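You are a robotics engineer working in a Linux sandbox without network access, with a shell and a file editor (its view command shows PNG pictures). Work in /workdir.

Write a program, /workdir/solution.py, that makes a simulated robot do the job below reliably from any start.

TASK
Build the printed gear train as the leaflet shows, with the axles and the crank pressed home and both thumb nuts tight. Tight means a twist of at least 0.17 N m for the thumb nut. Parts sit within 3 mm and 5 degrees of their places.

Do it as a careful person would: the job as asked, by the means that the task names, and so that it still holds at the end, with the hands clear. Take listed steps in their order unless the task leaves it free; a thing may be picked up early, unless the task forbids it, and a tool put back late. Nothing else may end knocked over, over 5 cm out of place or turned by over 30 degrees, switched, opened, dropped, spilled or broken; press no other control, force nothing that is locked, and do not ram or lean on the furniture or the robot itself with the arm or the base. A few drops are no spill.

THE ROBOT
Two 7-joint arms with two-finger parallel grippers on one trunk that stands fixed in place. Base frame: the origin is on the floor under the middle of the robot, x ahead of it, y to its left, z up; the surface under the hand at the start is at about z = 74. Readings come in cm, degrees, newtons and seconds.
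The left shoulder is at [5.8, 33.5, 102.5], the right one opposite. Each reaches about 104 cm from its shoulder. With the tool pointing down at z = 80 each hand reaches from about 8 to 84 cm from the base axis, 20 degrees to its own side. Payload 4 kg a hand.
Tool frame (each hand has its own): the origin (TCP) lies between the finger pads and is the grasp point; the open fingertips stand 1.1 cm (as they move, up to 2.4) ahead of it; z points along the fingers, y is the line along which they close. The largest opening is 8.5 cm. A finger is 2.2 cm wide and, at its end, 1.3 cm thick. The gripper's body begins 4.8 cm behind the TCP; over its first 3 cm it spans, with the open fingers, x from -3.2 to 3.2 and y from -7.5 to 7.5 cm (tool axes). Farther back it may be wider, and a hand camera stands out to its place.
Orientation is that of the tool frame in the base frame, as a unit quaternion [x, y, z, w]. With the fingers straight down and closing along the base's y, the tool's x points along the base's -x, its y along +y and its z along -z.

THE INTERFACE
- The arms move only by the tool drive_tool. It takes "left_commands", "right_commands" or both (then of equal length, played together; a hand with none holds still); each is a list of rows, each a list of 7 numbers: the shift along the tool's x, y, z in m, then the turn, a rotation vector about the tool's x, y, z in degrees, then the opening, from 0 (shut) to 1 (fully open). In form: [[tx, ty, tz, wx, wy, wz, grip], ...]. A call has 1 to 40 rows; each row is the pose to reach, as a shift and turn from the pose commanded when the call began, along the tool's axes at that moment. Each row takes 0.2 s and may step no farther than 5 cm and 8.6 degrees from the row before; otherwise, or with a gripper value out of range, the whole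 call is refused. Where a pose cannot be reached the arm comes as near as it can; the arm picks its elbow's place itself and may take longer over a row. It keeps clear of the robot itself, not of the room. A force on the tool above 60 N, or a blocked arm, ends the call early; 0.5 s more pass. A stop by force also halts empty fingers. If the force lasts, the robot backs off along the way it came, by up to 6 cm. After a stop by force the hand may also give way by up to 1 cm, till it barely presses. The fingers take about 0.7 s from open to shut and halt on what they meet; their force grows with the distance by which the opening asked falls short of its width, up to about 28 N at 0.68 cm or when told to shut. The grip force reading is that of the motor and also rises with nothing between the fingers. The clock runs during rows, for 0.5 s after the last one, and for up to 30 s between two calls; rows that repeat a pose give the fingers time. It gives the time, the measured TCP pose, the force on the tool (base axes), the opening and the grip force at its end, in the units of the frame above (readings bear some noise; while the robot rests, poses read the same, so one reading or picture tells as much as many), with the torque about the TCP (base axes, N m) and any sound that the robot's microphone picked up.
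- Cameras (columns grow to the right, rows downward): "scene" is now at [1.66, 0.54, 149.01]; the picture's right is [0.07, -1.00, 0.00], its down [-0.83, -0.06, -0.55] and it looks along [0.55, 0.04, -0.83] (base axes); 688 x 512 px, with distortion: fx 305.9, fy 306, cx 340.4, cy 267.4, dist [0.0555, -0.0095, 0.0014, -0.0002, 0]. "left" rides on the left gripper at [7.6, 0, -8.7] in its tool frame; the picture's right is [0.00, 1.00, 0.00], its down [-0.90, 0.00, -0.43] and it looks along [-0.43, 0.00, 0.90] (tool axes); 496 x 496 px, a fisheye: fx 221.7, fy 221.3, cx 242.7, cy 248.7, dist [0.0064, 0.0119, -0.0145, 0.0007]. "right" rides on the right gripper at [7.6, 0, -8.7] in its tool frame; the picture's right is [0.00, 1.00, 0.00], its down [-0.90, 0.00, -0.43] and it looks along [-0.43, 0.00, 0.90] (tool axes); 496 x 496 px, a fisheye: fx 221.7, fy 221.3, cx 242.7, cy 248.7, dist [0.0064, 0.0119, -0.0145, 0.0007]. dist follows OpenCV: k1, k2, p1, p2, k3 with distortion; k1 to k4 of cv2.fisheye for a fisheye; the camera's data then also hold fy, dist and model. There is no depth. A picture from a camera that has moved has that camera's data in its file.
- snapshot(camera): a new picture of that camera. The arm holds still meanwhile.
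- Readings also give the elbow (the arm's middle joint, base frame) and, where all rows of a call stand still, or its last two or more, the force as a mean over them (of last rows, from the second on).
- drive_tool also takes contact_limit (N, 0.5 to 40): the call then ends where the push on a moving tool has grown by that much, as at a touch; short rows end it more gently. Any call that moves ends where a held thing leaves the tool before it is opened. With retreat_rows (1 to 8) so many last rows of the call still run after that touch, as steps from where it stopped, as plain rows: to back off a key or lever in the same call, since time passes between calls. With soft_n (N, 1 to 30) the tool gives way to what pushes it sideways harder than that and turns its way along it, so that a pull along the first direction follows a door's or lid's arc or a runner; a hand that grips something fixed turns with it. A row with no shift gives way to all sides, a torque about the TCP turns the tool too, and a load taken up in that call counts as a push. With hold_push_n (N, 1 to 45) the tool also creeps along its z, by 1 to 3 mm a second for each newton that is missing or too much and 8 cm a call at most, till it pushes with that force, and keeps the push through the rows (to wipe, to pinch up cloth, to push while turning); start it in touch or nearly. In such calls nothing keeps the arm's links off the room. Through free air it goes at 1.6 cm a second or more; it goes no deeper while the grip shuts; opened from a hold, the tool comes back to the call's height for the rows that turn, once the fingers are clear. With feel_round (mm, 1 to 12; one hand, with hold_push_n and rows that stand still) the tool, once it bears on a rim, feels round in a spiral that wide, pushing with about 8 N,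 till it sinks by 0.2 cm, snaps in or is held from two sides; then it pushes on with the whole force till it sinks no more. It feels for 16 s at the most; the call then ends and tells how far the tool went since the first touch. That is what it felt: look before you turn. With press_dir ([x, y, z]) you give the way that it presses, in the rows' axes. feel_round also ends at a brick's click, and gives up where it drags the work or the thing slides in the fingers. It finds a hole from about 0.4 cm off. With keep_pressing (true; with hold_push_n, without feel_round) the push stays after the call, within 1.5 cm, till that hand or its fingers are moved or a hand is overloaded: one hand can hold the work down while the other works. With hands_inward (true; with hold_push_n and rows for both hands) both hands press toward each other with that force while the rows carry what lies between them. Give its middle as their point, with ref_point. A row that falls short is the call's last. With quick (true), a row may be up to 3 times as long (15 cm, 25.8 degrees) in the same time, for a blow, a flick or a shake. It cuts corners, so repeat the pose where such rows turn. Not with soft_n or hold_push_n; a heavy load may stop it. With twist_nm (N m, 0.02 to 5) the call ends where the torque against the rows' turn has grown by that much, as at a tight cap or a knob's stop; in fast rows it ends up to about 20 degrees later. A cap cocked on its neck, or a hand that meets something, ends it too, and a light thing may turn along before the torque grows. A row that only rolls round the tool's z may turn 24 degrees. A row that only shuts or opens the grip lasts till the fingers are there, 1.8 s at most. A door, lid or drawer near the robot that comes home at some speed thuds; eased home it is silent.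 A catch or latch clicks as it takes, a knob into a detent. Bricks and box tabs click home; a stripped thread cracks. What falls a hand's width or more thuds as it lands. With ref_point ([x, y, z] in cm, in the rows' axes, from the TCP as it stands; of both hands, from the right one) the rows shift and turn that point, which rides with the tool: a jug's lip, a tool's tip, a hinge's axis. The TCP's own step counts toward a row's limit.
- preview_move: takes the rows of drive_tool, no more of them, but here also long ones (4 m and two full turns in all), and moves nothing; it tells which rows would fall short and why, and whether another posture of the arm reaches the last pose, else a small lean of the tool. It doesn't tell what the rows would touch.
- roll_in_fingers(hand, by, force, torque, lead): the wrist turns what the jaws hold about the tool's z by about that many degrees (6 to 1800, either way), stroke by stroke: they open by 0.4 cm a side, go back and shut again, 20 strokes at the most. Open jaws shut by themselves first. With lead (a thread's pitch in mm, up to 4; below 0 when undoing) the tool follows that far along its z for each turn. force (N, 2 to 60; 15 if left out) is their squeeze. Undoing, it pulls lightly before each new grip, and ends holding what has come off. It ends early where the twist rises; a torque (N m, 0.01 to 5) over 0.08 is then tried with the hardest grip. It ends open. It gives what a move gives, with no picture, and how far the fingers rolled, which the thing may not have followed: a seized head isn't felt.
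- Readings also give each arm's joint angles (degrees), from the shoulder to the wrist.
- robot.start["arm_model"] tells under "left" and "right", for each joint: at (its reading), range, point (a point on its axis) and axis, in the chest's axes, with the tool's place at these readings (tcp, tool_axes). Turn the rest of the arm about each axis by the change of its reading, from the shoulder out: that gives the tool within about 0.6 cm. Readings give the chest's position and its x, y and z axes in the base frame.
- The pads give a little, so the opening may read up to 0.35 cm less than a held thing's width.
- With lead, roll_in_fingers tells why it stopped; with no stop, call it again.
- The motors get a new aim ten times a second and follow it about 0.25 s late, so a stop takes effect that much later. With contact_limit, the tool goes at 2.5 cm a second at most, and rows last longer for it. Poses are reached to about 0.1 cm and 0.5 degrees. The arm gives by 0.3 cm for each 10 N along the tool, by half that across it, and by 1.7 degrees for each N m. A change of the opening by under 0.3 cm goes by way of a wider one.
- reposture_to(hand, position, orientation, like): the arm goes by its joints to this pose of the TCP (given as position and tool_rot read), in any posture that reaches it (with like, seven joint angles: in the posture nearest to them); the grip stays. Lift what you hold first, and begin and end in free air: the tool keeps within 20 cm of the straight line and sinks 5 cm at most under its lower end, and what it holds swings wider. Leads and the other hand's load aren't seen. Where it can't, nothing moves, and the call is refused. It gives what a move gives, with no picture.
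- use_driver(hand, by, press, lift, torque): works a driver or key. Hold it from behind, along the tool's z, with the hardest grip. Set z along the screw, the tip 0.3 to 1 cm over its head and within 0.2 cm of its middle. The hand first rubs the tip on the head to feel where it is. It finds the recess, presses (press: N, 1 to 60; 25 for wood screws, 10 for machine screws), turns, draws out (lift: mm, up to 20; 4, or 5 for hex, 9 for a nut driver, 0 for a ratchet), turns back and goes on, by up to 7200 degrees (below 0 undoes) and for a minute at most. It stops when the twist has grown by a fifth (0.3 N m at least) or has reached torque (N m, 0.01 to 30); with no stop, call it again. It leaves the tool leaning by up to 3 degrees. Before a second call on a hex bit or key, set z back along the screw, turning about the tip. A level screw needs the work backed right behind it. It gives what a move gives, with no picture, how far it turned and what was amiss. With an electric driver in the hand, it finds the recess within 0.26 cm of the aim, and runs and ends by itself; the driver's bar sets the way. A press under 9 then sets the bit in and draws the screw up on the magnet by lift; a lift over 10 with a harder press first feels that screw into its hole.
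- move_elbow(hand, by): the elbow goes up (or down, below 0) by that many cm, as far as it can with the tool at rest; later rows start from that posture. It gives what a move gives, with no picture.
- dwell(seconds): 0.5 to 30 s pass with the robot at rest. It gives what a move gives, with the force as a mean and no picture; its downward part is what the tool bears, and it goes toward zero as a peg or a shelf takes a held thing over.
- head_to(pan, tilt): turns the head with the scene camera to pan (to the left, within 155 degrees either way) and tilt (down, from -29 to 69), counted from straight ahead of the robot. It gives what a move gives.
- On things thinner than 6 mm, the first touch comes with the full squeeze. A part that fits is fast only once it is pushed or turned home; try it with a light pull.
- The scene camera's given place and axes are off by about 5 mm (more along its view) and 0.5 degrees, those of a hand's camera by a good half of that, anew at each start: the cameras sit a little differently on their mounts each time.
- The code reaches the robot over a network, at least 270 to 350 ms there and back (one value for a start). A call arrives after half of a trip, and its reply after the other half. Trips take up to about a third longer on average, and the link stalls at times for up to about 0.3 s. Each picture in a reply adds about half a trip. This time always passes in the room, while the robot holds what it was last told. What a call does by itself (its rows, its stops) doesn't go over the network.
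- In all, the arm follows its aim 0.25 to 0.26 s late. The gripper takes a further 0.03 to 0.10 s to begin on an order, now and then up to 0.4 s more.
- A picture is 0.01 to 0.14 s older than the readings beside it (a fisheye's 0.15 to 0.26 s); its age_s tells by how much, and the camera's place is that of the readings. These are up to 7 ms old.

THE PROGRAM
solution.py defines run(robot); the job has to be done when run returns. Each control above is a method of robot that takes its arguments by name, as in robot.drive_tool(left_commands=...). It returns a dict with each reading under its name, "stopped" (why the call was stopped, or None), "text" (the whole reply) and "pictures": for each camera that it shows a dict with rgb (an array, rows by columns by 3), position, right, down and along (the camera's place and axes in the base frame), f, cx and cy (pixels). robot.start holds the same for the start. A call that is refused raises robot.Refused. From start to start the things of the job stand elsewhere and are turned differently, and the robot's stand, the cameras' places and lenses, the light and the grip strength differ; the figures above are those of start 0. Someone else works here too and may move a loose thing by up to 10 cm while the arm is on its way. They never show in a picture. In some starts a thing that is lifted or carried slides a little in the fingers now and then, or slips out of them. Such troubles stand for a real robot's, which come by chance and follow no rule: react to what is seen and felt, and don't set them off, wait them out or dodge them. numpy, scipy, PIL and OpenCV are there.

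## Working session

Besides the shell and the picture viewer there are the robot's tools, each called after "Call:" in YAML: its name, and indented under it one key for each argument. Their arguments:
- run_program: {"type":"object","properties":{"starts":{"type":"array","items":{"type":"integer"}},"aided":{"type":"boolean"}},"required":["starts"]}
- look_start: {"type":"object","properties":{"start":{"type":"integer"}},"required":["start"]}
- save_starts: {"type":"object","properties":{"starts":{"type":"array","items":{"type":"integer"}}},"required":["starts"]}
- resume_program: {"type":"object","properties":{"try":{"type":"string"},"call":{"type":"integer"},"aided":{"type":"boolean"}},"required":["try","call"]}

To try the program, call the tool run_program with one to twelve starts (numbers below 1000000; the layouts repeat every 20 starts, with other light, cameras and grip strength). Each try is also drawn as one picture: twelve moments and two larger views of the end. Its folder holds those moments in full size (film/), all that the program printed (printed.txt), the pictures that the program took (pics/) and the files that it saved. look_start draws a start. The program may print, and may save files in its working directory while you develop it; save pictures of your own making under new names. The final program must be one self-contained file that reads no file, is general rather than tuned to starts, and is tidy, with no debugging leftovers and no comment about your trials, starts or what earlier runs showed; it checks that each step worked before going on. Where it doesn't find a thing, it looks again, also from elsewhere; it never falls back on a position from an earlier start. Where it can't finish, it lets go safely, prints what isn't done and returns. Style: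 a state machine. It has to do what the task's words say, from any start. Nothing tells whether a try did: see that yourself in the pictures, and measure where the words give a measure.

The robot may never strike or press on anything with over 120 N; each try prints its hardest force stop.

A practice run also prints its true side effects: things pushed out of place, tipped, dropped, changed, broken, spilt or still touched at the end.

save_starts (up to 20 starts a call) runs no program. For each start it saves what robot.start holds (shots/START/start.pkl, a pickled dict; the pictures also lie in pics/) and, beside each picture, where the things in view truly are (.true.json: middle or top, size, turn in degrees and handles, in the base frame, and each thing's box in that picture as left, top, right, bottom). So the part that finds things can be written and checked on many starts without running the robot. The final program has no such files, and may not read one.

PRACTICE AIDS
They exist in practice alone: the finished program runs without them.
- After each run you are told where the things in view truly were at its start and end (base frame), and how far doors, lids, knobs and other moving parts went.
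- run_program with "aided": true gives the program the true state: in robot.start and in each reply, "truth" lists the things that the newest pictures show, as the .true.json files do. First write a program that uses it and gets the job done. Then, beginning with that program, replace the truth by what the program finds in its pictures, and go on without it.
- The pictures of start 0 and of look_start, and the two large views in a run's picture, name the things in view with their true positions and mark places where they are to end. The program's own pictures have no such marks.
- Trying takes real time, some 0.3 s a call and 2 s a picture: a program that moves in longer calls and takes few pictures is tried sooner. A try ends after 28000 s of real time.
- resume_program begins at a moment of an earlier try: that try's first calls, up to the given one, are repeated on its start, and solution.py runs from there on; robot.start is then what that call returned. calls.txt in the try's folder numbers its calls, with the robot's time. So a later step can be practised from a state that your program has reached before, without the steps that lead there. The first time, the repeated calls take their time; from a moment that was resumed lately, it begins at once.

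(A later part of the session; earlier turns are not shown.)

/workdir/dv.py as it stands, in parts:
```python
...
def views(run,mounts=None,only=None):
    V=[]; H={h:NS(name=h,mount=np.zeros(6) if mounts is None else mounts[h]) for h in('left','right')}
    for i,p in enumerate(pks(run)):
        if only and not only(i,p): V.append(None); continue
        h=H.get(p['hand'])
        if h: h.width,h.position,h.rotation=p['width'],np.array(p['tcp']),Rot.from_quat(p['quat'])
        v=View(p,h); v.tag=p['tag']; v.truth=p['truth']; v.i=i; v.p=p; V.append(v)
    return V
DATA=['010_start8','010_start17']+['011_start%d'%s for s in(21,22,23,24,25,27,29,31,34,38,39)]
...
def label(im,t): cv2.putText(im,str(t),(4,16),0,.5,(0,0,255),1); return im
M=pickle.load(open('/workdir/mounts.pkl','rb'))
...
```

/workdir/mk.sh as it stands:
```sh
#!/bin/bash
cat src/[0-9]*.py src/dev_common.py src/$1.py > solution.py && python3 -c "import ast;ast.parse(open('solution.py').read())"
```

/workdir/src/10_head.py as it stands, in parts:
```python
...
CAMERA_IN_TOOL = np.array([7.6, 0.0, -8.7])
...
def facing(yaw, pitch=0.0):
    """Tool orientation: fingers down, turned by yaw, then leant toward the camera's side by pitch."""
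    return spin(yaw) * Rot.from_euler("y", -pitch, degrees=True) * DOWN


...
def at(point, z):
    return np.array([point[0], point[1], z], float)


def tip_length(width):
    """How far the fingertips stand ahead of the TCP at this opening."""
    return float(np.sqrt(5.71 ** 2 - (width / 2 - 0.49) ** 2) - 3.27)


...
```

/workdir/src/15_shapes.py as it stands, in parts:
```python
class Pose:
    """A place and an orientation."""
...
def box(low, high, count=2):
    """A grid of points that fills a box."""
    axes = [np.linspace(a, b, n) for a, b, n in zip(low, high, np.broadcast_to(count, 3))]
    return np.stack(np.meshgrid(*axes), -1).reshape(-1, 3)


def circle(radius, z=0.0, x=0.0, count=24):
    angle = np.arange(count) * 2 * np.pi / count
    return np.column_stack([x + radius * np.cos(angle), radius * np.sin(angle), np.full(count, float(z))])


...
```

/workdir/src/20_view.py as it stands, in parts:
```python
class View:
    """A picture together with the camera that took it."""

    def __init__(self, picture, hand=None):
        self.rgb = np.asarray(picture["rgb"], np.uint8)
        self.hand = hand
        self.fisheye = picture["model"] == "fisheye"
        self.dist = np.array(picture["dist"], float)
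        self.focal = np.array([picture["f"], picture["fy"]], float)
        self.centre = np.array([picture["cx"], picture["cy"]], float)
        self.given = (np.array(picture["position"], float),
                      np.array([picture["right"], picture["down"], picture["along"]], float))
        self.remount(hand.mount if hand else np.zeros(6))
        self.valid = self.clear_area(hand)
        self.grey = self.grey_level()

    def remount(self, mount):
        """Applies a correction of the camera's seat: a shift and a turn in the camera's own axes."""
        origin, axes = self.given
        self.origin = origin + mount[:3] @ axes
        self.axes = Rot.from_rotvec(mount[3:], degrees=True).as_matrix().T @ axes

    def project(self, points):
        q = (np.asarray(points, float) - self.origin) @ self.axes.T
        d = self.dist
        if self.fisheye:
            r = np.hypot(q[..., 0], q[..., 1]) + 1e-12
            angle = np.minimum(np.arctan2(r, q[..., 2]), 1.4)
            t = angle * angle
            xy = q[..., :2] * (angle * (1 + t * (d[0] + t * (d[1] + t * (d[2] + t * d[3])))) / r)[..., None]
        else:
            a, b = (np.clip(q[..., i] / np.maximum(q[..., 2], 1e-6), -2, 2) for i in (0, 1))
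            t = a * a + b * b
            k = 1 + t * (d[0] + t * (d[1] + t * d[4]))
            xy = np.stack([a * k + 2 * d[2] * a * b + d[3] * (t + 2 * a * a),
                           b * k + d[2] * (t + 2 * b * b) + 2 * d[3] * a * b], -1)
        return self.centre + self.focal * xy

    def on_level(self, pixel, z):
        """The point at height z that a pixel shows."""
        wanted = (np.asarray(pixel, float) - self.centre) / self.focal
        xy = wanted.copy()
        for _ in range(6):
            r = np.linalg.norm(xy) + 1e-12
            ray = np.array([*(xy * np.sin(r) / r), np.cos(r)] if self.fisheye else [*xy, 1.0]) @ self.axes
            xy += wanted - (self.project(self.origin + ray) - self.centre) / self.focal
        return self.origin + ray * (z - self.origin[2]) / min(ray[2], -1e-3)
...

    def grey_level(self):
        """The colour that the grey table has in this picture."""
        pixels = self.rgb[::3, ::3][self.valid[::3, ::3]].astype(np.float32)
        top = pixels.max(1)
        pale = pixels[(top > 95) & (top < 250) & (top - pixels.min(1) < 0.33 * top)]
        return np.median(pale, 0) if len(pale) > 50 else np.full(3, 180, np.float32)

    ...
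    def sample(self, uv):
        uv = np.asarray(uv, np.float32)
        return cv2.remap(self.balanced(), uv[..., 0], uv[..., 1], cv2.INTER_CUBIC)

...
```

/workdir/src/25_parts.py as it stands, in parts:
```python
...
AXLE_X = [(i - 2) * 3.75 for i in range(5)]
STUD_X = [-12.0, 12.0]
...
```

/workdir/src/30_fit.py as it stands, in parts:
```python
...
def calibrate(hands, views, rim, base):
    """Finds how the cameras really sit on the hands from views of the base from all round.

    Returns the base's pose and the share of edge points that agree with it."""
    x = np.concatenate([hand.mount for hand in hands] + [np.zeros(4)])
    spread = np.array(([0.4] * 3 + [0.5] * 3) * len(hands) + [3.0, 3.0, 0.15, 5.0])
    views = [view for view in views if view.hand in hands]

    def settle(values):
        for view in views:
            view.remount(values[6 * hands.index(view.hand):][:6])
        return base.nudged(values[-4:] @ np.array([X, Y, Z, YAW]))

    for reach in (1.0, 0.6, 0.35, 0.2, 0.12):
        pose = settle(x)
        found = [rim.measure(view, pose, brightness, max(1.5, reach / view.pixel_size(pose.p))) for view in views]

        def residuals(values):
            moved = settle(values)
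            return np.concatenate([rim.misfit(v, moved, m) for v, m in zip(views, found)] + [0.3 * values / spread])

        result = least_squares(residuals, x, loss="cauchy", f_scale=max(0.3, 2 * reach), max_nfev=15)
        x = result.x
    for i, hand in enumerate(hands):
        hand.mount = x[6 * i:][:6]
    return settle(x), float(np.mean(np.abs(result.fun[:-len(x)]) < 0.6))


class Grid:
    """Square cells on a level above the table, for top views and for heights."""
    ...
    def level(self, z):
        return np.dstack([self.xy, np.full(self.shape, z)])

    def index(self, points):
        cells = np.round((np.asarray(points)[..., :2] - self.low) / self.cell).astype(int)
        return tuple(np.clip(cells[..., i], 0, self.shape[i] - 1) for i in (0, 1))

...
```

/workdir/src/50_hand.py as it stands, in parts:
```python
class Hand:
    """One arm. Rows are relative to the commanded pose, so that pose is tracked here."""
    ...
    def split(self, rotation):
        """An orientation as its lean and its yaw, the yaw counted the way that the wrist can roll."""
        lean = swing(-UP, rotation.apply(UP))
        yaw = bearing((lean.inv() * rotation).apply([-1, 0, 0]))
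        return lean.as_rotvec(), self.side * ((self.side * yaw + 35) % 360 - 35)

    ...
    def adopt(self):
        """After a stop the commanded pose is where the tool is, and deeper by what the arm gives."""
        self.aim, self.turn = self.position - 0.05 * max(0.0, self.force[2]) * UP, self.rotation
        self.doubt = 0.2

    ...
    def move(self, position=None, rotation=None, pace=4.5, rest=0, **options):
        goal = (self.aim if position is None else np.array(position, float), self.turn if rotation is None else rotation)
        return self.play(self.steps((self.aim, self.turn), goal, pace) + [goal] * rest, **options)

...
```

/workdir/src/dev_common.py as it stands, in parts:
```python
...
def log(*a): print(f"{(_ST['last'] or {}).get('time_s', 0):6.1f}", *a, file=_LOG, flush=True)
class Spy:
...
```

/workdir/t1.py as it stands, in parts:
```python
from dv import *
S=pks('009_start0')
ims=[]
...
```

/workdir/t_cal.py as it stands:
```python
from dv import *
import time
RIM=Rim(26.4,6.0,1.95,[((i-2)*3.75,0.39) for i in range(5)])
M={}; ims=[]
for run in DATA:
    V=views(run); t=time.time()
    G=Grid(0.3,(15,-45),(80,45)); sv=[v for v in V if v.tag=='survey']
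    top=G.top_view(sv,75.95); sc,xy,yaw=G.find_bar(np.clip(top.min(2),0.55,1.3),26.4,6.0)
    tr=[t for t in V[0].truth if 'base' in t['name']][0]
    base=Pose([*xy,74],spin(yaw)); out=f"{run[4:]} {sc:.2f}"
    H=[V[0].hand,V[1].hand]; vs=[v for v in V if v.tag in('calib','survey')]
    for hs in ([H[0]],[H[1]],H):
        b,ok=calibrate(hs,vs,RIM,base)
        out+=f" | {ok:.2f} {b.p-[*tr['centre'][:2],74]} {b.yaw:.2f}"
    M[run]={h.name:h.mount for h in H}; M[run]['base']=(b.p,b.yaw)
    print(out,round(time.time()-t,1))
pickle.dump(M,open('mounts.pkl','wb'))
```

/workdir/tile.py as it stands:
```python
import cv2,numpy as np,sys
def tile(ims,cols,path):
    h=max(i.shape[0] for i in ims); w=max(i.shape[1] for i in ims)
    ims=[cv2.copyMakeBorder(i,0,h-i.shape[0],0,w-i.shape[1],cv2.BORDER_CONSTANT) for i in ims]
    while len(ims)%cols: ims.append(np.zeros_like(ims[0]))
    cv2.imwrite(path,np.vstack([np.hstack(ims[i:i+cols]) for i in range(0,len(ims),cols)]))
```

```bash
cd /workdir && cut -c1-700 runs/012_start6/log.txt | grep -v "^ *[0-9.]*   l 1 " | sed 's/  */ /g'; head -8 runs/012_start26/log.txt | cut -c1-600;  grep -E "fast|eased|rest4" runs/012_start26/log.txt
```

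```text
 0.0 start left [ 44.23 12.58 109.74] [ 3.4 20.3 -36.8 76.4 12. 87.2 141. ]
 2.6 l reposture_to {'position': [48, 33, 98], 'orientation': [np.float64(-0.13052619222005157), np.float64(0.9914448613738104), np.float64(0.0), np.float64(0.0)], 'like': [-23, 26, -50, 91, 21, 72, 135]} [48.04 33.04 97.98] F [-0.6 0.4 0.1] w 8.49 q [-33 26 -48 95 20 68 145] 
 2.6 -0.01, -0.01] | right_gripper_width: 8.52 | right_grasp_force: 0.0 | right_joint angles: [-41.3, 18.0, -76.9, 88.8, 17.5, 87.0, 144.3] | right_elbow: [14.3, -42.07, 142.54] | chest position: [0.01, 0.0, 102.47] | chest axes: [[1.0, 0.0001, 0.0], [-0.0001, 1.0, 0.0], [0.0, 0.0, 1.0]] | head pan, tilt: [-8.7, 53.5]
 2.6 start right [ 39.8 -23.07 110.36] [-41.4 18. -76.9 88.8 17.5 87. 144.3]
 4.8 r reposture_to {'position': [48, -33, 98], 'orientation': [np.float64(0.13052619222005157), np.float64(0.9914448613738104), np.float64(0.0), np.float64(0.0)], 'like': [-23, 26, -50, 91, 21, 72, 135]} [ 47.95 -32.99 97.96] F [-0.3 -0.1 0. ] w 8.52 q [-34 26 -49 95 21 68 144] 
 4.8 [0.03, -0.02, 0.03] | right_gripper_width: 8.52 | right_grasp_force: 0.0 | right_joint angles: [-34.0, 26.6, -49.6, 95.2, 21.6, 68.4, 144.5] | right_elbow: [20.74, -43.77, 140.32] | chest position: [0.01, 0.0, 102.47] | chest axes: [[1.0, 0.0, 0.0], [0.0, 1.0, 0.0], [0.0, 0.0, 1.0]] | head pan, tilt: [-8.7, 53.5]
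 7.8 l 10 [39.99 15.03 87.87] F [0. 1.1 0.3] w 8.49 q [ 7 25 -27 111 16 46 45] 
 7.8 fast [-0.01 0.03 -0.13] [ 0.08 -0.24 0.16]
 8.8 hold [ 0.06 0.02 -0.1 ] [ 0.08 -0.08 0.16]
 9.9 hold [ 0.06 0.02 -0.1 ] [ 0.08 -0.08 0.16]
 10.9 hold [ 0.06 0.02 -0.1 ] [ 0.08 -0.08 0.16]
 11.9 hold [ 0.06 0.02 -0.1 ] [ 0.08 -0.08 0.16]
 13.0 hold [ 0.06 0.02 -0.1 ] [ 0.08 -0.08 0.16]
 15.6 l 5 [40.12 -5.05 87.89] F [0.6 0.5 0.1] w 8.49 q [ 33 39 -24 86 18 58 26] 
 15.6 fast [ 0.12 -0.05 -0.11] [ 0.08 -0.08 0.16]
 16.6 hold [ 0.12 -0.04 -0.11] [ 0.08 -0.08 0.16]
 17.6 hold [ 0.12 -0.04 -0.11] [ 0.08 -0.08 0.16]
 18.7 hold [ 0.12 -0.04 -0.11] [ 0.08 -0.08 0.16]
 19.7 hold [ 0.12 -0.04 -0.11] [ 0.08 -0.08 0.16]
 20.7 hold [ 0.12 -0.04 -0.11] [ 0.08 -0.08 0.16]
 24.1 l 9 [55.02 25.02 88.08] F [ 0.1 -0.2 -0.7] w 8.49 q [-16 42 -44 89 32 61 123] 
 24.1 fast [0.02 0.02 0.08] [-0.07 -0.25 0.28]
 25.9 hold [0.02 0.11 0.06] [-0.07 -0.25 0.28]
 26.9 hold [0.02 0.11 0.06] [-0.07 -0.25 0.28]
 28.0 hold [0.02 0.11 0.06] [-0.07 -0.25 0.28]
 29.1 hold [0.02 0.11 0.06] [-0.07 -0.25 0.28]
 30.2 hold [0.02 0.11 0.06] [-0.07 -0.25 0.28]
 32.1 l 5 [35.08 24.89 87.82] F [ 0.6 -0.2 -0.4] w 8.49 q [-25 22 -51 125 26 42 115] 
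 32.1 fast [ 0.08 -0.11 -0.18] [ 0.06 -0.34 0.28]
 33.2 hold [ 0.05 -0.1 -0.17] [-0.07 -0.25 0.28]
 34.2 hold [ 0.05 -0.1 -0.17] [-0.07 -0.25 0.28]
 35.3 hold [ 0.05 -0.09 -0.17] [-0.07 -0.25 0.28]
 36.3 hold [ 0.05 -0.1 -0.17] [-0.07 -0.25 0.28]
 37.4 hold [ 0.05 -0.09 -0.17] [-0.07 -0.25 0.28]
 41.2 l 15 [40.03 15.02 87.97] F [ 0.3 -0.4 -0.3] w 8.49 q [ 6 26 -29 111 17 46 44] 
 41.2 eased [ 0.03 0.02 -0.03] [ 0.24 -0.24 0.08]
 42.2 hold [ 0.03 0.02 -0.02] [ 0.16 -0.32 0.08]
 43.3 hold [ 0.03 0.02 -0.02] [ 0.16 -0.32 0.08]
 45.9 l 9 [40.07 -5.06 87.82] F [0.7 0. 0.1] w 8.49 q [ 32 39 -26 86 19 58 25] 
 45.9 eased [ 0.07 -0.06 -0.18] [ 0.32 -0.16 0.08]
 47.0 hold [ 0.08 -0.04 -0.16] [ 0.16 -0.32 0.08]
 48.0 hold [ 0.08 -0.04 -0.17] [ 0.24 -0.24 0.08]
 51.9 l 15 [55.03 24.95 87.97] F [0.5 0.2 0.2] w 8.49 q [-17 43 -46 89 34 62 122] 
 51.9 eased [ 0.03 -0.05 -0.03] [ 0.15 -0.21 0.15]
 53.0 hold [ 0.03 -0.05 -0.01] [ 0.15 -0.21 0.17]
 54.1 hold [ 0.03 -0.05 -0.02] [ 0.15 -0.21 0.17]
 56.8 l 9 [35.02 24.94 87.98] F [-0.9 -0.6 -0.2] w 8.49 q [-27 23 -55 125 28 44 113] 
 56.8 eased [ 0.02 -0.06 -0.02] [ 0.15 -0.21 0.17]
 57.8 hold [ 0.03 -0.07 -0.03] [ 0.15 -0.21 0.17]
 58.8 hold [ 0.04 -0.07 -0.02] [ 0.15 -0.21 0.17]
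 60.7 l 5 [34.95 24.88 97.97] F [-0.8 0.3 0.2] w 8.49 q [-43 11 -67 114 12 61 129] 
 60.7 eased [-0.05 -0.12 -0.03] [ 0.15 -0.21 0.17]
 61.7 hold [-0.05 -0.11 -0.05] [ 0.15 -0.21 0.17]
 62.7 hold [-0.04 -0.11 -0.04] [ 0.15 -0.21 0.17]
 64.6 l 5 [34.99 24.93 88. ] F [-0.4 0.1 0.2] w 8.49 q [-27 23 -55 125 28 44 113] 
 64.6 eased [-0.01 -0.07 0. ] [ 0.15 -0.21 0.15]
 65.7 hold [ 0. -0.06 0.02] [ 0.15 -0.21 0.17]
 66.7 hold [ 0. -0.07 0.02] [ 0.15 -0.21 0.17]
 70.2 l 13 [40.04 14.95 88. ] F [0.2 0. 0.1] w 8.49 q [ 4 26 -31 111 18 47 43] 
 70.2 rest4 [ 0.04 -0.05 0. ] [-0.08 -0.08 0. ]
 71.2 hold [ 0.04 -0.05 0. ] [-0.08 -0.08 0. ]
 73.8 l 9 [40.07 -5.05 87.82] F [ 0.3 -0.5 0.2] w 8.49 q [ 31 40 -28 86 21 58 24] 
 73.8 rest4 [ 0.07 -0.05 -0.18] [ 0.08 -0.08 0. ]
 74.9 hold [ 0.07 -0.05 -0.17] [-0.08 -0.08 0. ]
 78.3 l 13 [55.1 25.03 87.99] F [ 1. -0.2 -0.3] w 8.49 q [-18 44 -48 89 36 63 120] 
 78.3 rest4 [ 0.1 0.03 -0.01] [0.34 0.06 0.28]
 79.3 hold [ 0.1 0.02 -0.01] [0.34 0.06 0.28]
 82.0 l 9 [35.09 24.91 87.98] F [ 0.3 -1.1 0.2] w 8.49 q [-28 24 -56 125 29 45 111] 
 82.0 rest4 [ 0.09 -0.09 -0.02] [0.34 0.06 0.28]
 83.0 hold [ 0.09 -0.09 -0.03] [0.34 0.06 0.28]
 83.0 {'stopped': None, 'text': 'left hand would fall short: row 2 (row 2: joint 4 at its end (1 is at the shoulder); short by 14.8 cm and 0.0 degrees; no clear posture reaches the last pose from here)', 'left hand would fall short': 'row 2 (row 2: joint 4 at its end (1 is at the shoulder); short by 14.8 cm and 0.0 degrees; no clear posture reaches the last pose from here)', 'pictures': {}}
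 83.0 {'stopped': None, 'text': 'every row is in reach', 'every row is in reach': '', 'pictures': {}}
 83.0 {'at': [3.38, 20.28, -36.76, 76.4, 11.99, 87.17, 140.99], 'range': [[-175.0, 175.0], [-126.0, 126.0], [-175.0, 175.0], [2.0, 145.0], [-175.0, 175.0], [-117.0, 117.0], [-175.0, 175.0]], 'point': [[6.0, 33.0, -12.84], [6.03, 33.54, 0.0], [13.35, 33.74, 19.73], [20.24, 32.83, 39.6], [36.03, 19.24, 38.7], [44.24, 12.57, 38.18], [44.23, 12.55, 21.44]], 'axis': [[0.0, 0.0, -1.0], [0.0589, 0.9983, 0.0], [0.346, -0.0204, 0.938], [0.6076, 0.7667, -0.2074], [0.7762, -0.6285, -0.0493], [0.6293, 0.7772, 0.0], [0.0001, 0.0, -1.0]], 'slides': [False, False, False, False, False, False, False], 'tcp': [44.24, 12.55, 7.23], 'tool_axes': [[-1.0, -0.0003, -0.0001], [-0.0003, 1.0, 0.0], [0.0001, 0.0, -1.
   0.0 start left [ 43.68  14.3  109.73] [ -3.5  19.6 -43.4  78.7  13.3  86.7 141.2]
   2.2   l reposture_to {'position': [48, 33, 98], 'orientation': [np.float64(-0.13052619222005157), np.float64(0.9914448613738104), np.float64(0.0), np.float64(0.0)], 'like': [-23, 26, -50, 91, 21, 72, 135]} [47.98 33.04 97.96] F [ 0.4  0.2 -0.2] w 8.54 q [-33  26 -49  95  21  68 144]  
   2.2 .02, 0.01] | right_gripper_width: 8.54 | right_grasp_force: 0.0 | right_joint angles: [22.1, 31.8, 51.8, 76.5, -24.7, 83.2, -151.8] | right_elbow: [27.21, -25.24, 138.1] | chest position: [-0.0, -0.01, 102.49] | chest axes: [[1.0, 0.0001, 0.0], [-0.0001, 1.0, 0.0], [0.0, 0.0, 1.0]] | head pan, tilt: [-15.1, 55.3]
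   2.2 start right [ 55.01 -39.42 103.02] [  22.1   31.8   51.8   76.5  -24.7   83.1 -151.8]
  18.1   r reposture_to {'position': [48, -33, 98], 'orientation': [np.float64(0.13052619222005157), np.float64(0.9914448613738104), np.float64(0.0), np.float64(0.0)], 'like': [-23, 26, -50, 91, 21, 72, 135]} [ 48.03 -32.97  98.06] F [-0.2 -0.2  0. ] w 8.54 q [-33  26 -49  95  21  68 144]  
  18.1 0.04, 0.02, 0.02] | right_gripper_width: 8.54 | right_grasp_force: 0.2 | right_joint angles: [-33.9, 26.5, -49.5, 95.1, 21.5, 68.4, 144.5] | right_elbow: [20.91, -43.7, 140.21] | chest position: [-0.0, -0.01, 102.49] | chest axes: [[1.0, 0.0, 0.0], [0.0, 1.0, 0.0], [0.0, 0.0, 1.0]] | head pan, tilt: [-15.1, 55.3]
  20.9   l 10  [40.03 14.92 88.06] F [-0.1 -0.6 -0.9] w 8.54 q [  7  25 -27 111  16  46  45]  
  20.9 fast [ 0.03 -0.08  0.06] [ 0.16 -0.16  0.32]
  20.9 fast [ 0.03 -0.08  0.06] [ 0.16 -0.16  0.32]
  28.0 fast [ 0.04  0.06 -0.01] [ 0.32 -0.16  0.32]
  35.8 fast [0.07 0.05 0.32] [-0.23 -0.04  0.15]
  42.9 fast [ 0.01  0.03 -0.16] [-0.09 -0.13  0.28]
  52.0 eased [ 0.07 -0.03  0.02] [-0.08  0.08  0.32]
  56.7 eased [-0.02 -0.15  0.12] [-0.08  0.08  0.32]
  62.6 eased [ 0.02 -0.08  0.03] [ 0.02 -0.11  0.15]
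  67.4 eased [0.11 0.05 0.02] [ 0.04 -0.23  0.15]
  71.3 eased [ 0.1   0.01 -0.03] [-0.07 -0.25  0.15]
  75.2 eased [ 0.08 -0.05  0.05] [ 0.02 -0.11  0.15]
  80.8 rest4 [ 0.21 -0.04  0.03] [-0.16  0.16  0.16]
  84.4 rest4 [ 0.44 -0.2   0.1 ] [-0.24 -0.08  0.16]
  88.9 rest4 [-0.08 -0.02  0.02] [-0.11 -0.02  0.17]
  92.6 rest4 [ 0.12 -0.03  0.02] [-0.11 -0.02  0.28]
```

```bash
cd /workdir && cut -c1-200 runs/012_start26/log.txt | grep -v "^ *[0-9.]*   l 1 " | sed 's/  */ /g' | sed -n 7,80p | grep -v " l [0-9]" | paste - - - | cut -c1-200; sed -n 1,12p runs/012_start26/calls.txt | cut -c1-300
```

```text
 20.9 fast [ 0.03 -0.08 0.06] [ 0.16 -0.16 0.32]	 22.0 hold [ 0.04 -0.09 0.11] [ 0.08 -0.24 0.32]	 23.0 hold [ 0.04 -0.09 0.1 ] [ 0.08 -0.24 0.32]
 24.1 hold [ 0.04 -0.09 0.1 ] [ 0.08 -0.24 0.32]	 25.1 hold [ 0.04 -0.09 0.1 ] [ 0.08 -0.24 0.32]	 26.1 hold [ 0.04 -0.09 0.1 ] [ 0.08 -0.24 0.32]
 28.0 fast [ 0.04 0.06 -0.01] [ 0.32 -0.16 0.32]	 29.0 hold [0.03 0.1 0.08] [-0.16 0. 0.32]	 30.0 hold [0.03 0.09 0.08] [-0.16 0. 0.32]
 31.1 hold [0.03 0.1 0.08] [-0.16 0. 0.32]	 32.1 hold [0.03 0.09 0.08] [-0.16 0. 0.32]	 33.1 hold [0.03 0.1 0.08] [-0.16 0. 0.32]
 35.8 fast [0.07 0.05 0.32] [-0.23 -0.04 0.15]	 36.8 hold [0.05 0.04 0.29] [-0.13 0.09 0.28]	 37.8 hold [0.06 0.03 0.29] [-0.13 0.09 0.28]
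 38.9 hold [0.06 0.03 0.29] [-0.13 0.09 0.28]	 39.9 hold [0.06 0.03 0.29] [-0.13 0.09 0.28]	 40.9 hold [0.06 0.03 0.29] [-0.13 0.09 0.28]
 42.9 fast [ 0.01 0.03 -0.16] [-0.09 -0.13 0.28]	 44.0 hold [ 0.02 0.03 -0.17] [-0.13 0.09 0.28]	 45.0 hold [ 0.02 0.03 -0.16] [-0.13 0.09 0.28]
 46.0 hold [ 0.02 0.03 -0.17] [-0.13 0.09 0.28]	 47.1 hold [ 0.02 0.03 -0.17] [-0.13 0.09 0.28]	 48.1 hold [ 0.02 0.03 -0.17] [-0.13 0.09 0.28]
 52.0 eased [ 0.07 -0.03 0.02] [-0.08 0.08 0.32]	 53.0 hold [ 0.08 -0.03 0.03] [-0.08 0.08 0.32]	 54.0 hold [ 0.08 -0.03 0.03] [-0.08 0.08 0.32]
 56.7 eased [-0.02 -0.15 0.12] [-0.08 0.08 0.32]	 57.7 hold [-0.01 -0.13 0.16] [-0.08 0.08 0.32]	 58.8 hold [-0.01 -0.13 0.15] [-0.08 0.08 0.32]
 62.6 eased [ 0.02 -0.08 0.03] [ 0.02 -0.11 0.15]	 63.7 hold [ 0.03 -0.08 0.06] [ 0.04 -0.23 0.15]	 64.7 hold [ 0.03 -0.07 0.05] [ 0.04 -0.23 0.15]
 67.4 eased [0.11 0.05 0.02] [ 0.04 -0.23 0.15]	 68.4 hold [0.13 0.04 0.02] [ 0.04 -0.23 0.15]	 69.5 hold [0.13 0.04 0.02] [ 0.04 -0.23 0.15]
 71.3 eased [ 0.1 0.01 -0.03] [-0.07 -0.25 0.15]	 72.3 hold [ 0.09 0.01 -0.04] [ 0.04 -0.23 0.15]	 73.4 hold [ 0.1 0.01 -0.04] [ 0.04 -0.23 0.15]
 75.2 eased [ 0.08 -0.05 0.05] [ 0.02 -0.11 0.15]	 76.3 hold [ 0.1 -0.04 0.07] [ 0.04 -0.23 0.15]	 77.3 hold [ 0.1 -0.04 0.07] [ 0.04 -0.23 0.15]
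 80.8 rest4 [ 0.21 -0.04 0.03] [-0.16 0.16 0.16]	 81.8 hold [ 0.21 -0.04 0.03] [-0.16 0.16 0.16]	 84.4 rest4 [ 0.44 -0.2 0.1 ] [-0.24 -0.08 0.16]
 85.5 hold [ 0.44 -0.2 0.11] [-0.24 -0.08 0.16]	 88.9 rest4 [-0.08 -0.02 0.02] [-0.11 -0.02 0.17]	 89.9 hold [-0.08 -0.02 0.02] [-0.11 -0.02 0.28]
 92.6 rest4 [ 0.12 -0.03 0.02] [-0.11 -0.02 0.28]	 93.6 hold [ 0.12 -0.03 0.02] [-0.11 -0.02 0.28]	 93.6 {'stopped': None, 'text': 'left hand would fall short: row 2 (row 2: joint 4 at its end (1 is a
 93.6 {'stopped': None, 'text': 'every row is in reach', 'every row is in reach': '', 'pictures': {}}	 93.6 {'at': [-3.54, 19.61, -43.36, 78.74, 13.28, 86.74, 141.2], 'range': [[-175.0, 175.0], [-126.
1 2.2 s reposture_to
2 18.1 s reposture_to
3 20.9 s drive_tool
4 22.0 s drive_tool
5 23.0 s drive_tool
6 24.1 s drive_tool
7 25.1 s drive_tool
8 26.1 s drive_tool
9 28.0 s drive_tool
10 29.0 s drive_tool
11 30.0 s drive_tool
12 31.1 s drive_tool
```

```bash
cd /workdir && cat > src/exp_move.py <<'E'
def run(robot):
    rb=Spy(robot); L,R=Hand(rb,'left'),Hand(rb,'right')
    for a in(L,R):
        s=a.side
        a.reply=rb.reposture_to(hand=a.name,position=[48,s*33,98],orientation=list(facing(s*15).as_quat()),like=[-23,26,-50,91,21,72,135]); a.adopt()
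    a=L; a.track=lambda done:(setattr(a,'aim',done[-1][0]),setattr(a,'turn',done[-1][1]))
    a.aim,a.turn=np.array([48,33,98.]),facing(15)
    def err(t): log('E',t,*(a.position-a.aim).round(3),*(a.rotation*a.turn.inv()).as_rotvec(degrees=True).round(2))
    for k in range(6):
        for goal,yaw in(((40,15,90),90),((40,-5,90),90),((55,25,90),20),((35,25,90),20)):
            a.move(goal,facing(yaw)); err('0fast')
            if k%3==0:
                for i in range(3): a.move(a.aim-[0,0,.2]); err(f'a{i}')
            elif k%3==1:
                for i in range(3): a.move(a.aim-[0,0,1],pace=.5); err(f'b{i}')
            else:
                for i in range(3):
                    a.aim=a.position; a.move(goal); err(f'c{i}')
E
./mk.sh exp_move
```

```text
(no output)
```

Call:
run_program:
  starts: [26,31]

```text
start 26: the program ran to its end; ended at 159 s after 98 calls; force stops 0; side effects: none; picture: runs/013_start26/film.png
truly, at the start (base frame, cm): gear train base middle [53.5, -11.9, 77.9], turned -96.0 degrees; bridge pillar middle [45.2, -14.0, 75.9], turned 72.0 degrees; bridge pillar middle [75.3, -4.4, 75.9], turned -130.0 degrees; drive pinion middle [43.3, -8.2, 77.0], turned 107.0 degrees; double gear middle [45.8, -34.3, 74.9], turned 162.0 degrees; double gear middle [47.7, 20.9, 74.9], turned 29.0 degrees; gear spacer middle [61.1, -35.8, 74.4], turned -61.0 degrees; double gear middle [48.9, -42.6, 74.9], turned 73.0 degrees; gear spacer middle [58.9, 6.2, 74.9], turned 124.0 degrees; output gear middle [63.3, 25.6, 74.5], turned -87.0 degrees; gear spacer middle [41.5, -46.8, 75.3], turned 157.0 degrees; gear bridge middle [69.8, -7.9, 75.9], turned -92.0 degrees; steel axle middle [65.0, 5.2, 77.4], turned 88.0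 degrees; steel axle middle [64.9, 1.6, 77.4], turned 88.0 degrees; steel axle middle [64.8, -2.0, 77.4], turned 88.0 degrees; steel axle middle [64.7, -5.6, 77.4], turned 88.0 degrees
truly, at the end (base frame, cm): gear train base middle [53.5, -11.9, 77.9], turned -96.0 degrees; bridge pillar middle [45.2, -14.0, 75.9], turned 72.0 degrees; bridge pillar middle [75.3, -4.4, 75.9], turned -130.0 degrees; drive pinion middle [43.3, -8.2, 77.0], turned 107.0 degrees; double gear middle [45.8, -34.3, 74.9], turned 162.0 degrees; double gear middle [47.7, 20.9, 74.9], turned 29.0 degrees; gear spacer middle [61.1, -35.8, 74.4], turned -61.0 degrees; double gear middle [48.9, -42.6, 74.9], turned 73.0 degrees; gear spacer middle [58.9, 6.2, 74.9], turned 124.0 degrees; output gear middle [63.3, 25.6, 74.5], turned -87.0 degrees; gear spacer middle [41.5, -46.8, 75.3], turned 157.0 degrees; gear bridge middle [69.8, -7.9, 75.9], turned -92.0 degrees; steel axle middle [65.0, 5.2, 77.4], turned 88.0 degrees; steel axle middle [64.9, 1.6, 77.4], turned 88.0 degrees; steel axle middle [64.8, -2.0, 77.4], turned 88.0 degrees; steel axle middle [64.7, -5.6, 77.4], turned 88.0 degrees

start 31: the program ran to its end; ended at 143 s after 98 calls; force stops 0; side effects: none; picture: runs/013_start31/film.png
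truly, at the start (base frame, cm): gear train base middle [36.0, -7.0, 77.9], turned -90.0 degrees; bridge pillar middle [46.5, -27.2, 75.9], turned 84.0 degrees; bridge pillar middle [43.0, -25.0, 75.9], turned -111.0 degrees; drive pinion middle [59.3, 16.5, 77.0], turned -161.0 degrees; double gear middle [33.9, -27.5, 74.9], turned 104.0 degrees; double gear middle [33.0, 15.6, 74.9], turned -61.0 degrees; gear spacer middle [54.3, -39.9, 74.4], turned 47.0 degrees; double gear middle [30.2, -36.1, 74.9], turned -170.0 degrees; gear spacer middle [28.9, 4.1, 74.9], turned -111.0 degrees; output gear middle [39.8, 28.1, 74.5], turned -2.0 degrees; gear spacer middle [43.3, -14.2, 75.3], turned -146.0 degrees; gear bridge middle [53.9, -7.0, 75.9], turned -90.0 degrees; steel axle middle [48.8, 6.0, 77.4], turned 90.0 degrees; steel axle middle [48.8, 2.4, 77.4], turned 90.0 degrees; steel axle middle [48.8, -1.2, 77.4], turned 90.0 degrees; steel axle middle [48.8, -4.8, 77.4], turned 90.0 degrees
truly, at the end (base frame, cm): gear train base middle [36.0, -7.0, 77.9], turned -90.0 degrees; bridge pillar middle [46.5, -27.2, 75.9], turned 84.0 degrees; bridge pillar middle [43.0, -25.0, 75.9], turned -111.0 degrees; drive pinion middle [59.3, 16.5, 77.0], turned -161.0 degrees; double gear middle [33.9, -27.5, 74.9], turned 104.0 degrees; double gear middle [33.0, 15.6, 74.9], turned -61.0 degrees; gear spacer middle [54.3, -39.9, 74.4], turned 47.0 degrees; double gear middle [30.2, -36.1, 74.9], turned -170.0 degrees; gear spacer middle [28.9, 4.1, 74.9], turned -111.0 degrees; output gear middle [39.8, 28.1, 74.5], turned -2.0 degrees; gear spacer middle [43.3, -14.2, 75.3], turned -146.0 degrees; gear bridge middle [53.9, -7.0, 75.9], turned -90.0 degrees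; steel axle middle [48.8, 6.0, 77.4], turned 90.0 degrees; steel axle middle [48.8, 2.4, 77.4], turned 90.0 degrees; steel axle middle [48.8, -1.2, 77.4], turned 90.0 degrees; steel axle middle [48.8, -4.8, 77.4], turned 90.0 degrees
```

```bash
cd /workdir && python3 - <<'E'
import numpy as np,collections
np.set_printoptions(precision=3,suppress=True,linewidth=200)
for s in(26,31):
    D=collections.defaultdict(list); seq=[]
    for l in open(f'runs/013_start{s}/log.txt'):
        w=l.split()
        if w[1]=='E': D[w[2]].append([float(x) for x in w[3:]]); seq.append((w[2],np.array(w[3:6],float)))
    for k,v in sorted(D.items()): v=np.array(v); print(s,k,'mean',v.mean(0),'std',v.std(0))
    for i in range(0,32,4): print([ (k,tuple(v.round(2).tolist())) for k,v in seq[i:i+4]])
E
```

```text
26 0fast mean [-0.013 -0.011 -0.035 -0.034 -0.024 -0.012] std [0.139 0.104 0.098 0.211 0.169 0.147]
26 a0 mean [-0.096 -0.054 -0.045  0.059 -0.068  0.014] std [0.129 0.055 0.083 0.088 0.124 0.122]
26 a1 mean [-0.075 -0.04  -0.039  0.062 -0.035 -0.   ] std [0.114 0.043 0.067 0.104 0.107 0.111]
26 a2 mean [-0.1   -0.01  -0.036  0.035 -0.04  -0.   ] std [0.099 0.054 0.053 0.057 0.124 0.111]
26 b0 mean [-0.053 -0.034 -0.077 -0.015  0.085 -0.069] std [0.117 0.055 0.071 0.043 0.153 0.165]
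26 b1 mean [-0.073 -0.041 -0.057 -0.018  0.099 -0.082] std [0.1   0.033 0.067 0.049 0.168 0.138]
26 b2 mean [-0.093 -0.016 -0.077  0.009  0.116 -0.082] std [0.11  0.037 0.09  0.109 0.142 0.138]
26 c0 mean [-0.029  0.019 -0.03  -0.002 -0.012 -0.038] std [0.046 0.071 0.046 0.079 0.079 0.115]
26 c1 mean [-0.005 -0.01   0.001  0.008 -0.022 -0.01 ] std [0.023 0.049 0.053 0.084 0.058 0.084]
26 c2 mean [-0.019  0.029  0.    -0.006 -0.025 -0.01 ] std [0.08  0.053 0.037 0.09  0.062 0.084]
[('0fast', (0.02, -0.03, 0.03)), ('a0', (0.01, -0.01, 0.04)), ('a1', (-0.11, 0.0, 0.02)), ('a2', (0.03, -0.02, 0.05))]
[('0fast', (0.08, -0.01, -0.04)), ('a0', (-0.05, -0.06, 0.09)), ('a1', (-0.01, -0.05, 0.08)), ('a2', (-0.06, 0.07, 0.01))]
[('0fast', (0.07, -0.1, -0.19)), ('a0', (0.04, -0.11, -0.18)), ('a1', (0.08, -0.04, -0.1)), ('a2', (0.0, -0.05, -0.07))]
[('0fast', (0.16, 0.13, 0.03)), ('a0', (0.09, 0.03, 0.02)), ('a1', (0.12, 0.04, 0.03)), ('a2', (0.01, 0.08, 0.02))]
[('0fast', (0.09, -0.1, -0.13)), ('b0', (0.04, -0.14, -0.11)), ('b1', (0.06, 0.01, -0.08)), ('b2', (0.02, 0.03, -0.09))]
[('0fast', (0.12, -0.18, -0.02)), ('b0', (0.05, -0.04, 0.05)), ('b1', (-0.02, -0.08, 0.07)), ('b2', (0.06, -0.03, 0.08))]
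[('0fast', (0.03, 0.08, -0.06)), ('b0', (0.06, -0.09, -0.12)), ('b1', (0.08, -0.07, -0.1)), ('b2', (-0.02, -0.05, -0.04))]
[('0fast', (0.03, 0.13, 0.01)), ('b0', (0.08, 0.03, 0.02)), ('b1', (-0.1, -0.01, 0.01)), ('b2', (-0.03, 0.06, -0.05))]
31 0fast mean [0.045 0.063 0.082 0.091 0.065 0.015] std [0.13  0.255 0.187 0.161 0.162 0.153]
31 a0 mean [0.104 0.114 0.152 0.067 0.025 0.   ] std [0.092 0.156 0.142 0.068 0.159 0.094]
31 a1 mean [0.103 0.111 0.136 0.067 0.025 0.   ] std [0.069 0.156 0.142 0.068 0.159 0.094]
31 a2 mean [0.075 0.091 0.141 0.054 0.003 0.   ] std [0.061 0.136 0.133 0.091 0.138 0.094]
31 b0 mean [ 0.081  0.138  0.144  0.105  0.099 -0.041] std [0.062 0.202 0.162 0.147 0.105 0.135]
31 b1 mean [ 0.12   0.121  0.184  0.1    0.128 -0.061] std [0.096 0.142 0.159 0.151 0.106 0.161]
31 b2 mean [ 0.084  0.109  0.158  0.102  0.113 -0.056] std [0.084 0.1   0.134 0.153 0.092 0.132]
31 c0 mean [ 0.031  0.029  0.017 -0.005  0.082 -0.013] std [0.047 0.101 0.065 0.146 0.078 0.118]
31 c1 mean [ 0.018  0.005 -0.048  0.007  0.059 -0.023] std [0.058 0.068 0.064 0.148 0.076 0.126]
31 c2 mean [ 0.041  0.007  0.04   0.007  0.059 -0.033] std [0.058 0.061 0.065 0.148 0.076 0.133]
[('0fast', (-0.08, -0.1, -0.11)), ('a0', (-0.06, 0.02, -0.01)), ('a1', (-0.03, 0.0, 0.07)), ('a2', (0.01, -0.02, 0.02))]
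[('0fast', (0.1, 0.11, -0.16)), ('a0', (0.12, 0.15, -0.07)), ('a1', (0.11, 0.05, -0.12)), ('a2', (0.13, 0.04, -0.04))]
[('0fast', (0.22, -0.06, 0.11)), ('a0', (0.21, -0.15, 0.07)), ('a1', (0.1, -0.04, 0.04)), ('a2', (0.01, -0.05, 0.03))]
[('0fast', (0.16, 0.04, 0.17)), ('a0', (0.18, 0.08, 0.14)), ('a1', (0.12, -0.03, 0.09)), ('a2', (0.05, -0.03, 0.07))]
[('0fast', (-0.06, 0.12, 0.05)), ('b0', (0.01, 0.1, 0.06)), ('b1', (0.04, 0.14, 0.18)), ('b2', (0.1, 0.11, 0.02))]
[('0fast', (0.02, -0.11, -0.02)), ('b0', (0.1, -0.02, 0.02)), ('b1', (0.02, 0.01, 0.12)), ('b2', (0.02, 0.15, 0.01))]
[('0fast', (0.14, -0.17, 0.2)), ('b0', (-0.03, -0.09, 0.05)), ('b1', (0.02, -0.02, 0.01)), ('b2', (-0.06, -0.02, 0.0))]
[('0fast', (0.03, -0.53, -0.24)), ('b0', (0.06, -0.18, -0.1)), ('b1', (0.11, -0.09, -0.1)), ('b2', (0.05, -0.08, 0.09))]
```

```bash
cd /workdir && python3 - <<'E'
s=open('src/20_view.py').read()
s=s.replace("""        self.remount(hand.mount if hand else np.zeros(6))
        self.valid""","""        self.tool = hand.pose
        self.remount(hand.mount)
        self.valid""")
s=s.replace("def __init__(self, picture, hand=None):","def __init__(self, picture, hand):")
s=s.replace('''    """A picture together with the camera that took it."""''','''    """A picture from a hand's fisheye camera, together with that camera."""''')
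s=s.replace("""        self.fisheye = picture["model"] == "fisheye"
""","")
s=s.replace("self.origin = origin + mount[:3] @ axes","self.origin = origin - self.hand.bias + mount[:3] @ axes")
a=s.index("    def project("); b=s.index("    def grey_level")
s=s[:a]+'''    def project(self, points):
        q, k = (np.asarray(points, float) - self.origin) @ self.axes.T, self.dist
        r = np.hypot(q[..., 0], q[..., 1]) + 1e-12
        angle = np.minimum(np.arctan2(r, q[..., 2]), 1.4)
        t = angle * angle
        scale = angle * (1 + t * (k[0] + t * (k[1] + t * (k[2] + t * k[3])))) / r
        return self.centre + self.focal * q[..., :2] * scale[..., None]

    def clear_area(self, width):
        """The pixels that are inside the lens's circle and not covered by the gripper."""
        rows, columns = self.rgb.shape[:2]
        valid = cv2.circle(np.zeros((rows, columns), np.uint8), (columns // 2, rows // 2), rows // 2 - 8, 1, -1)
        half, tip = width / 2, tip_length(width)
        covers = [((-3.2, y, -8.0), (3.2, y + 4, -6.0)) for y in range(-18, 18, 4)]
        for side in (1, -1):
            covers += [((-1.1, side * half, tip - 4.0), (1.0, side * (half + 1.5), tip - 0.1)),
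                       ((-1.1, side * half, tip - 7.0), (1.3, side * (half + 4.5), tip - 3.0)),
                       ((-1.1, side * (half + 3), -8.0), (2.0, side * 14, tip - 5.0))]
        for low, high in covers:
            corners = self.project(self.tool(box(low, high, 3)))
            cv2.fillConvexPoly(valid, cv2.convexHull(np.round(corners).astype(np.int32)), 0)
        return cv2.erode(valid, np.ones((3, 3), np.uint8)) > 0

'''+s[b:]
s=s.replace("self.valid = self.clear_area(hand)","self.valid = self.clear_area(hand.width)")
open('src/20_view.py','w').write(s)
s=open('src/30_fit.py').read()
s=s.replace("""    views = [view for view in views if view.hand in hands]

""","""    terms = [np.hstack([np.eye(3)[:, :2]] + [view.tool.r.as_matrix() * (view.hand is hand) for hand in hands])
             for view in views]
    offsets = np.concatenate([view.given[0] - view.tool(CAMERA_IN_TOOL) for view in views])
    bias = np.linalg.solve(sum(t.T @ t for t in terms) + 0.05 * np.eye(terms[0].shape[1]), np.vstack(terms).T @ offsets)
    for hand in hands:
        hand.bias = at(bias, 0)

""")
open('src/30_fit.py','w').write(s)
s=open('dv.py').read()
s=s.replace("mount=np.zeros(6) if mounts is None else mounts[h])","mount=np.zeros(6) if mounts is None else mounts[h],bias=np.zeros(3) if mounts is None else mounts.get('bias',np.zeros(3)))")
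s=s.replace("if h: h.width,h.position,h.rotation=p['width'],np.array(p['tcp']),Rot.from_quat(p['quat'])","h.width,h.pose=p['width'],Pose(p['tcp'],Rot.from_quat(p['quat']))")
open('dv.py','w').write(s)
s=open('t_cal.py').read()
s=s.replace("for hs in ([H[0]],[H[1]],H):","for hs in (H,):").replace("M[run]['base']=","M[run]['bias']=H[0].bias; out+=str(H[0].bias); M[run]['base']=")
open('t_cal.py','w').write(s)
E
python3 t_cal.py; cat > t5.py <<'E'
from dv import *
ims=[]
def ortho(v,c,half=0.9,cell=0.012):
    G=Grid(cell,np.subtract(c[:2],half),np.add(c[:2],half-1e-6)); im=v.sample(v.project(G.level(c[2])))
    return np.ascontiguousarray((im[::-1,::-1,::-1]*165).clip(0,255).astype(np.uint8))
for run in DATA[2:9]:
    V=views(run,M[run],lambda i,p:p['tag']=='top axle'); v=[v for v in V if v][:1]
    if not v: continue
    v=v[0]; ax=[t['centre'] for t in v.truth if 'axle' in t['name']]
    ims+=[label(ortho(v,at(c,80.3)),f"{np.linalg.norm((c-v.origin)[:2]):.0f}") for c in ax]
V=views('008_start0')
for i in(6,7): ims+=[label(ortho(V[i],np.array([42.8,4.7-x,80.75])),f"{abs(4.7-x-V[i].origin[1]):.0f}") for x in AXLE_X]+[label(ortho(V[i],np.array([42.8,4.7-x,81.9])),f"s{abs(4.7-x-V[i].origin[1]):.0f}") for x in STUD_X[:1]]
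V=views('009_start0')
for i in(12,13,14): ims+=[label(ortho(V[i],np.array([42.8,4.7-x,80.75])),f"{abs(4.7-x-V[i].origin[1]):.0f}") for x in AXLE_X]+[label(ortho(V[i],np.array([42.8,4.7-x,81.9])),f"s{abs(4.7-x-V[i].origin[1]):.0f}") for x in STUD_X[i>12:][:1]]
tile(ims,12,'v/a.png')
E
python3 t5.py
```

```text
Traceback (most recent call last):
  File "/workdir/t_cal.py", line 6, in <module>
    V=views(run); t=time.time()
  File "/workdir/dv.py", line 21, in views
    h.width,h.pose=p['width'],Pose(p['tcp'],Rot.from_quat(p['quat']))
    ^^^^^^^
AttributeError: 'NoneType' object has no attribute 'width' and no __dict__ for setting new attributes
```

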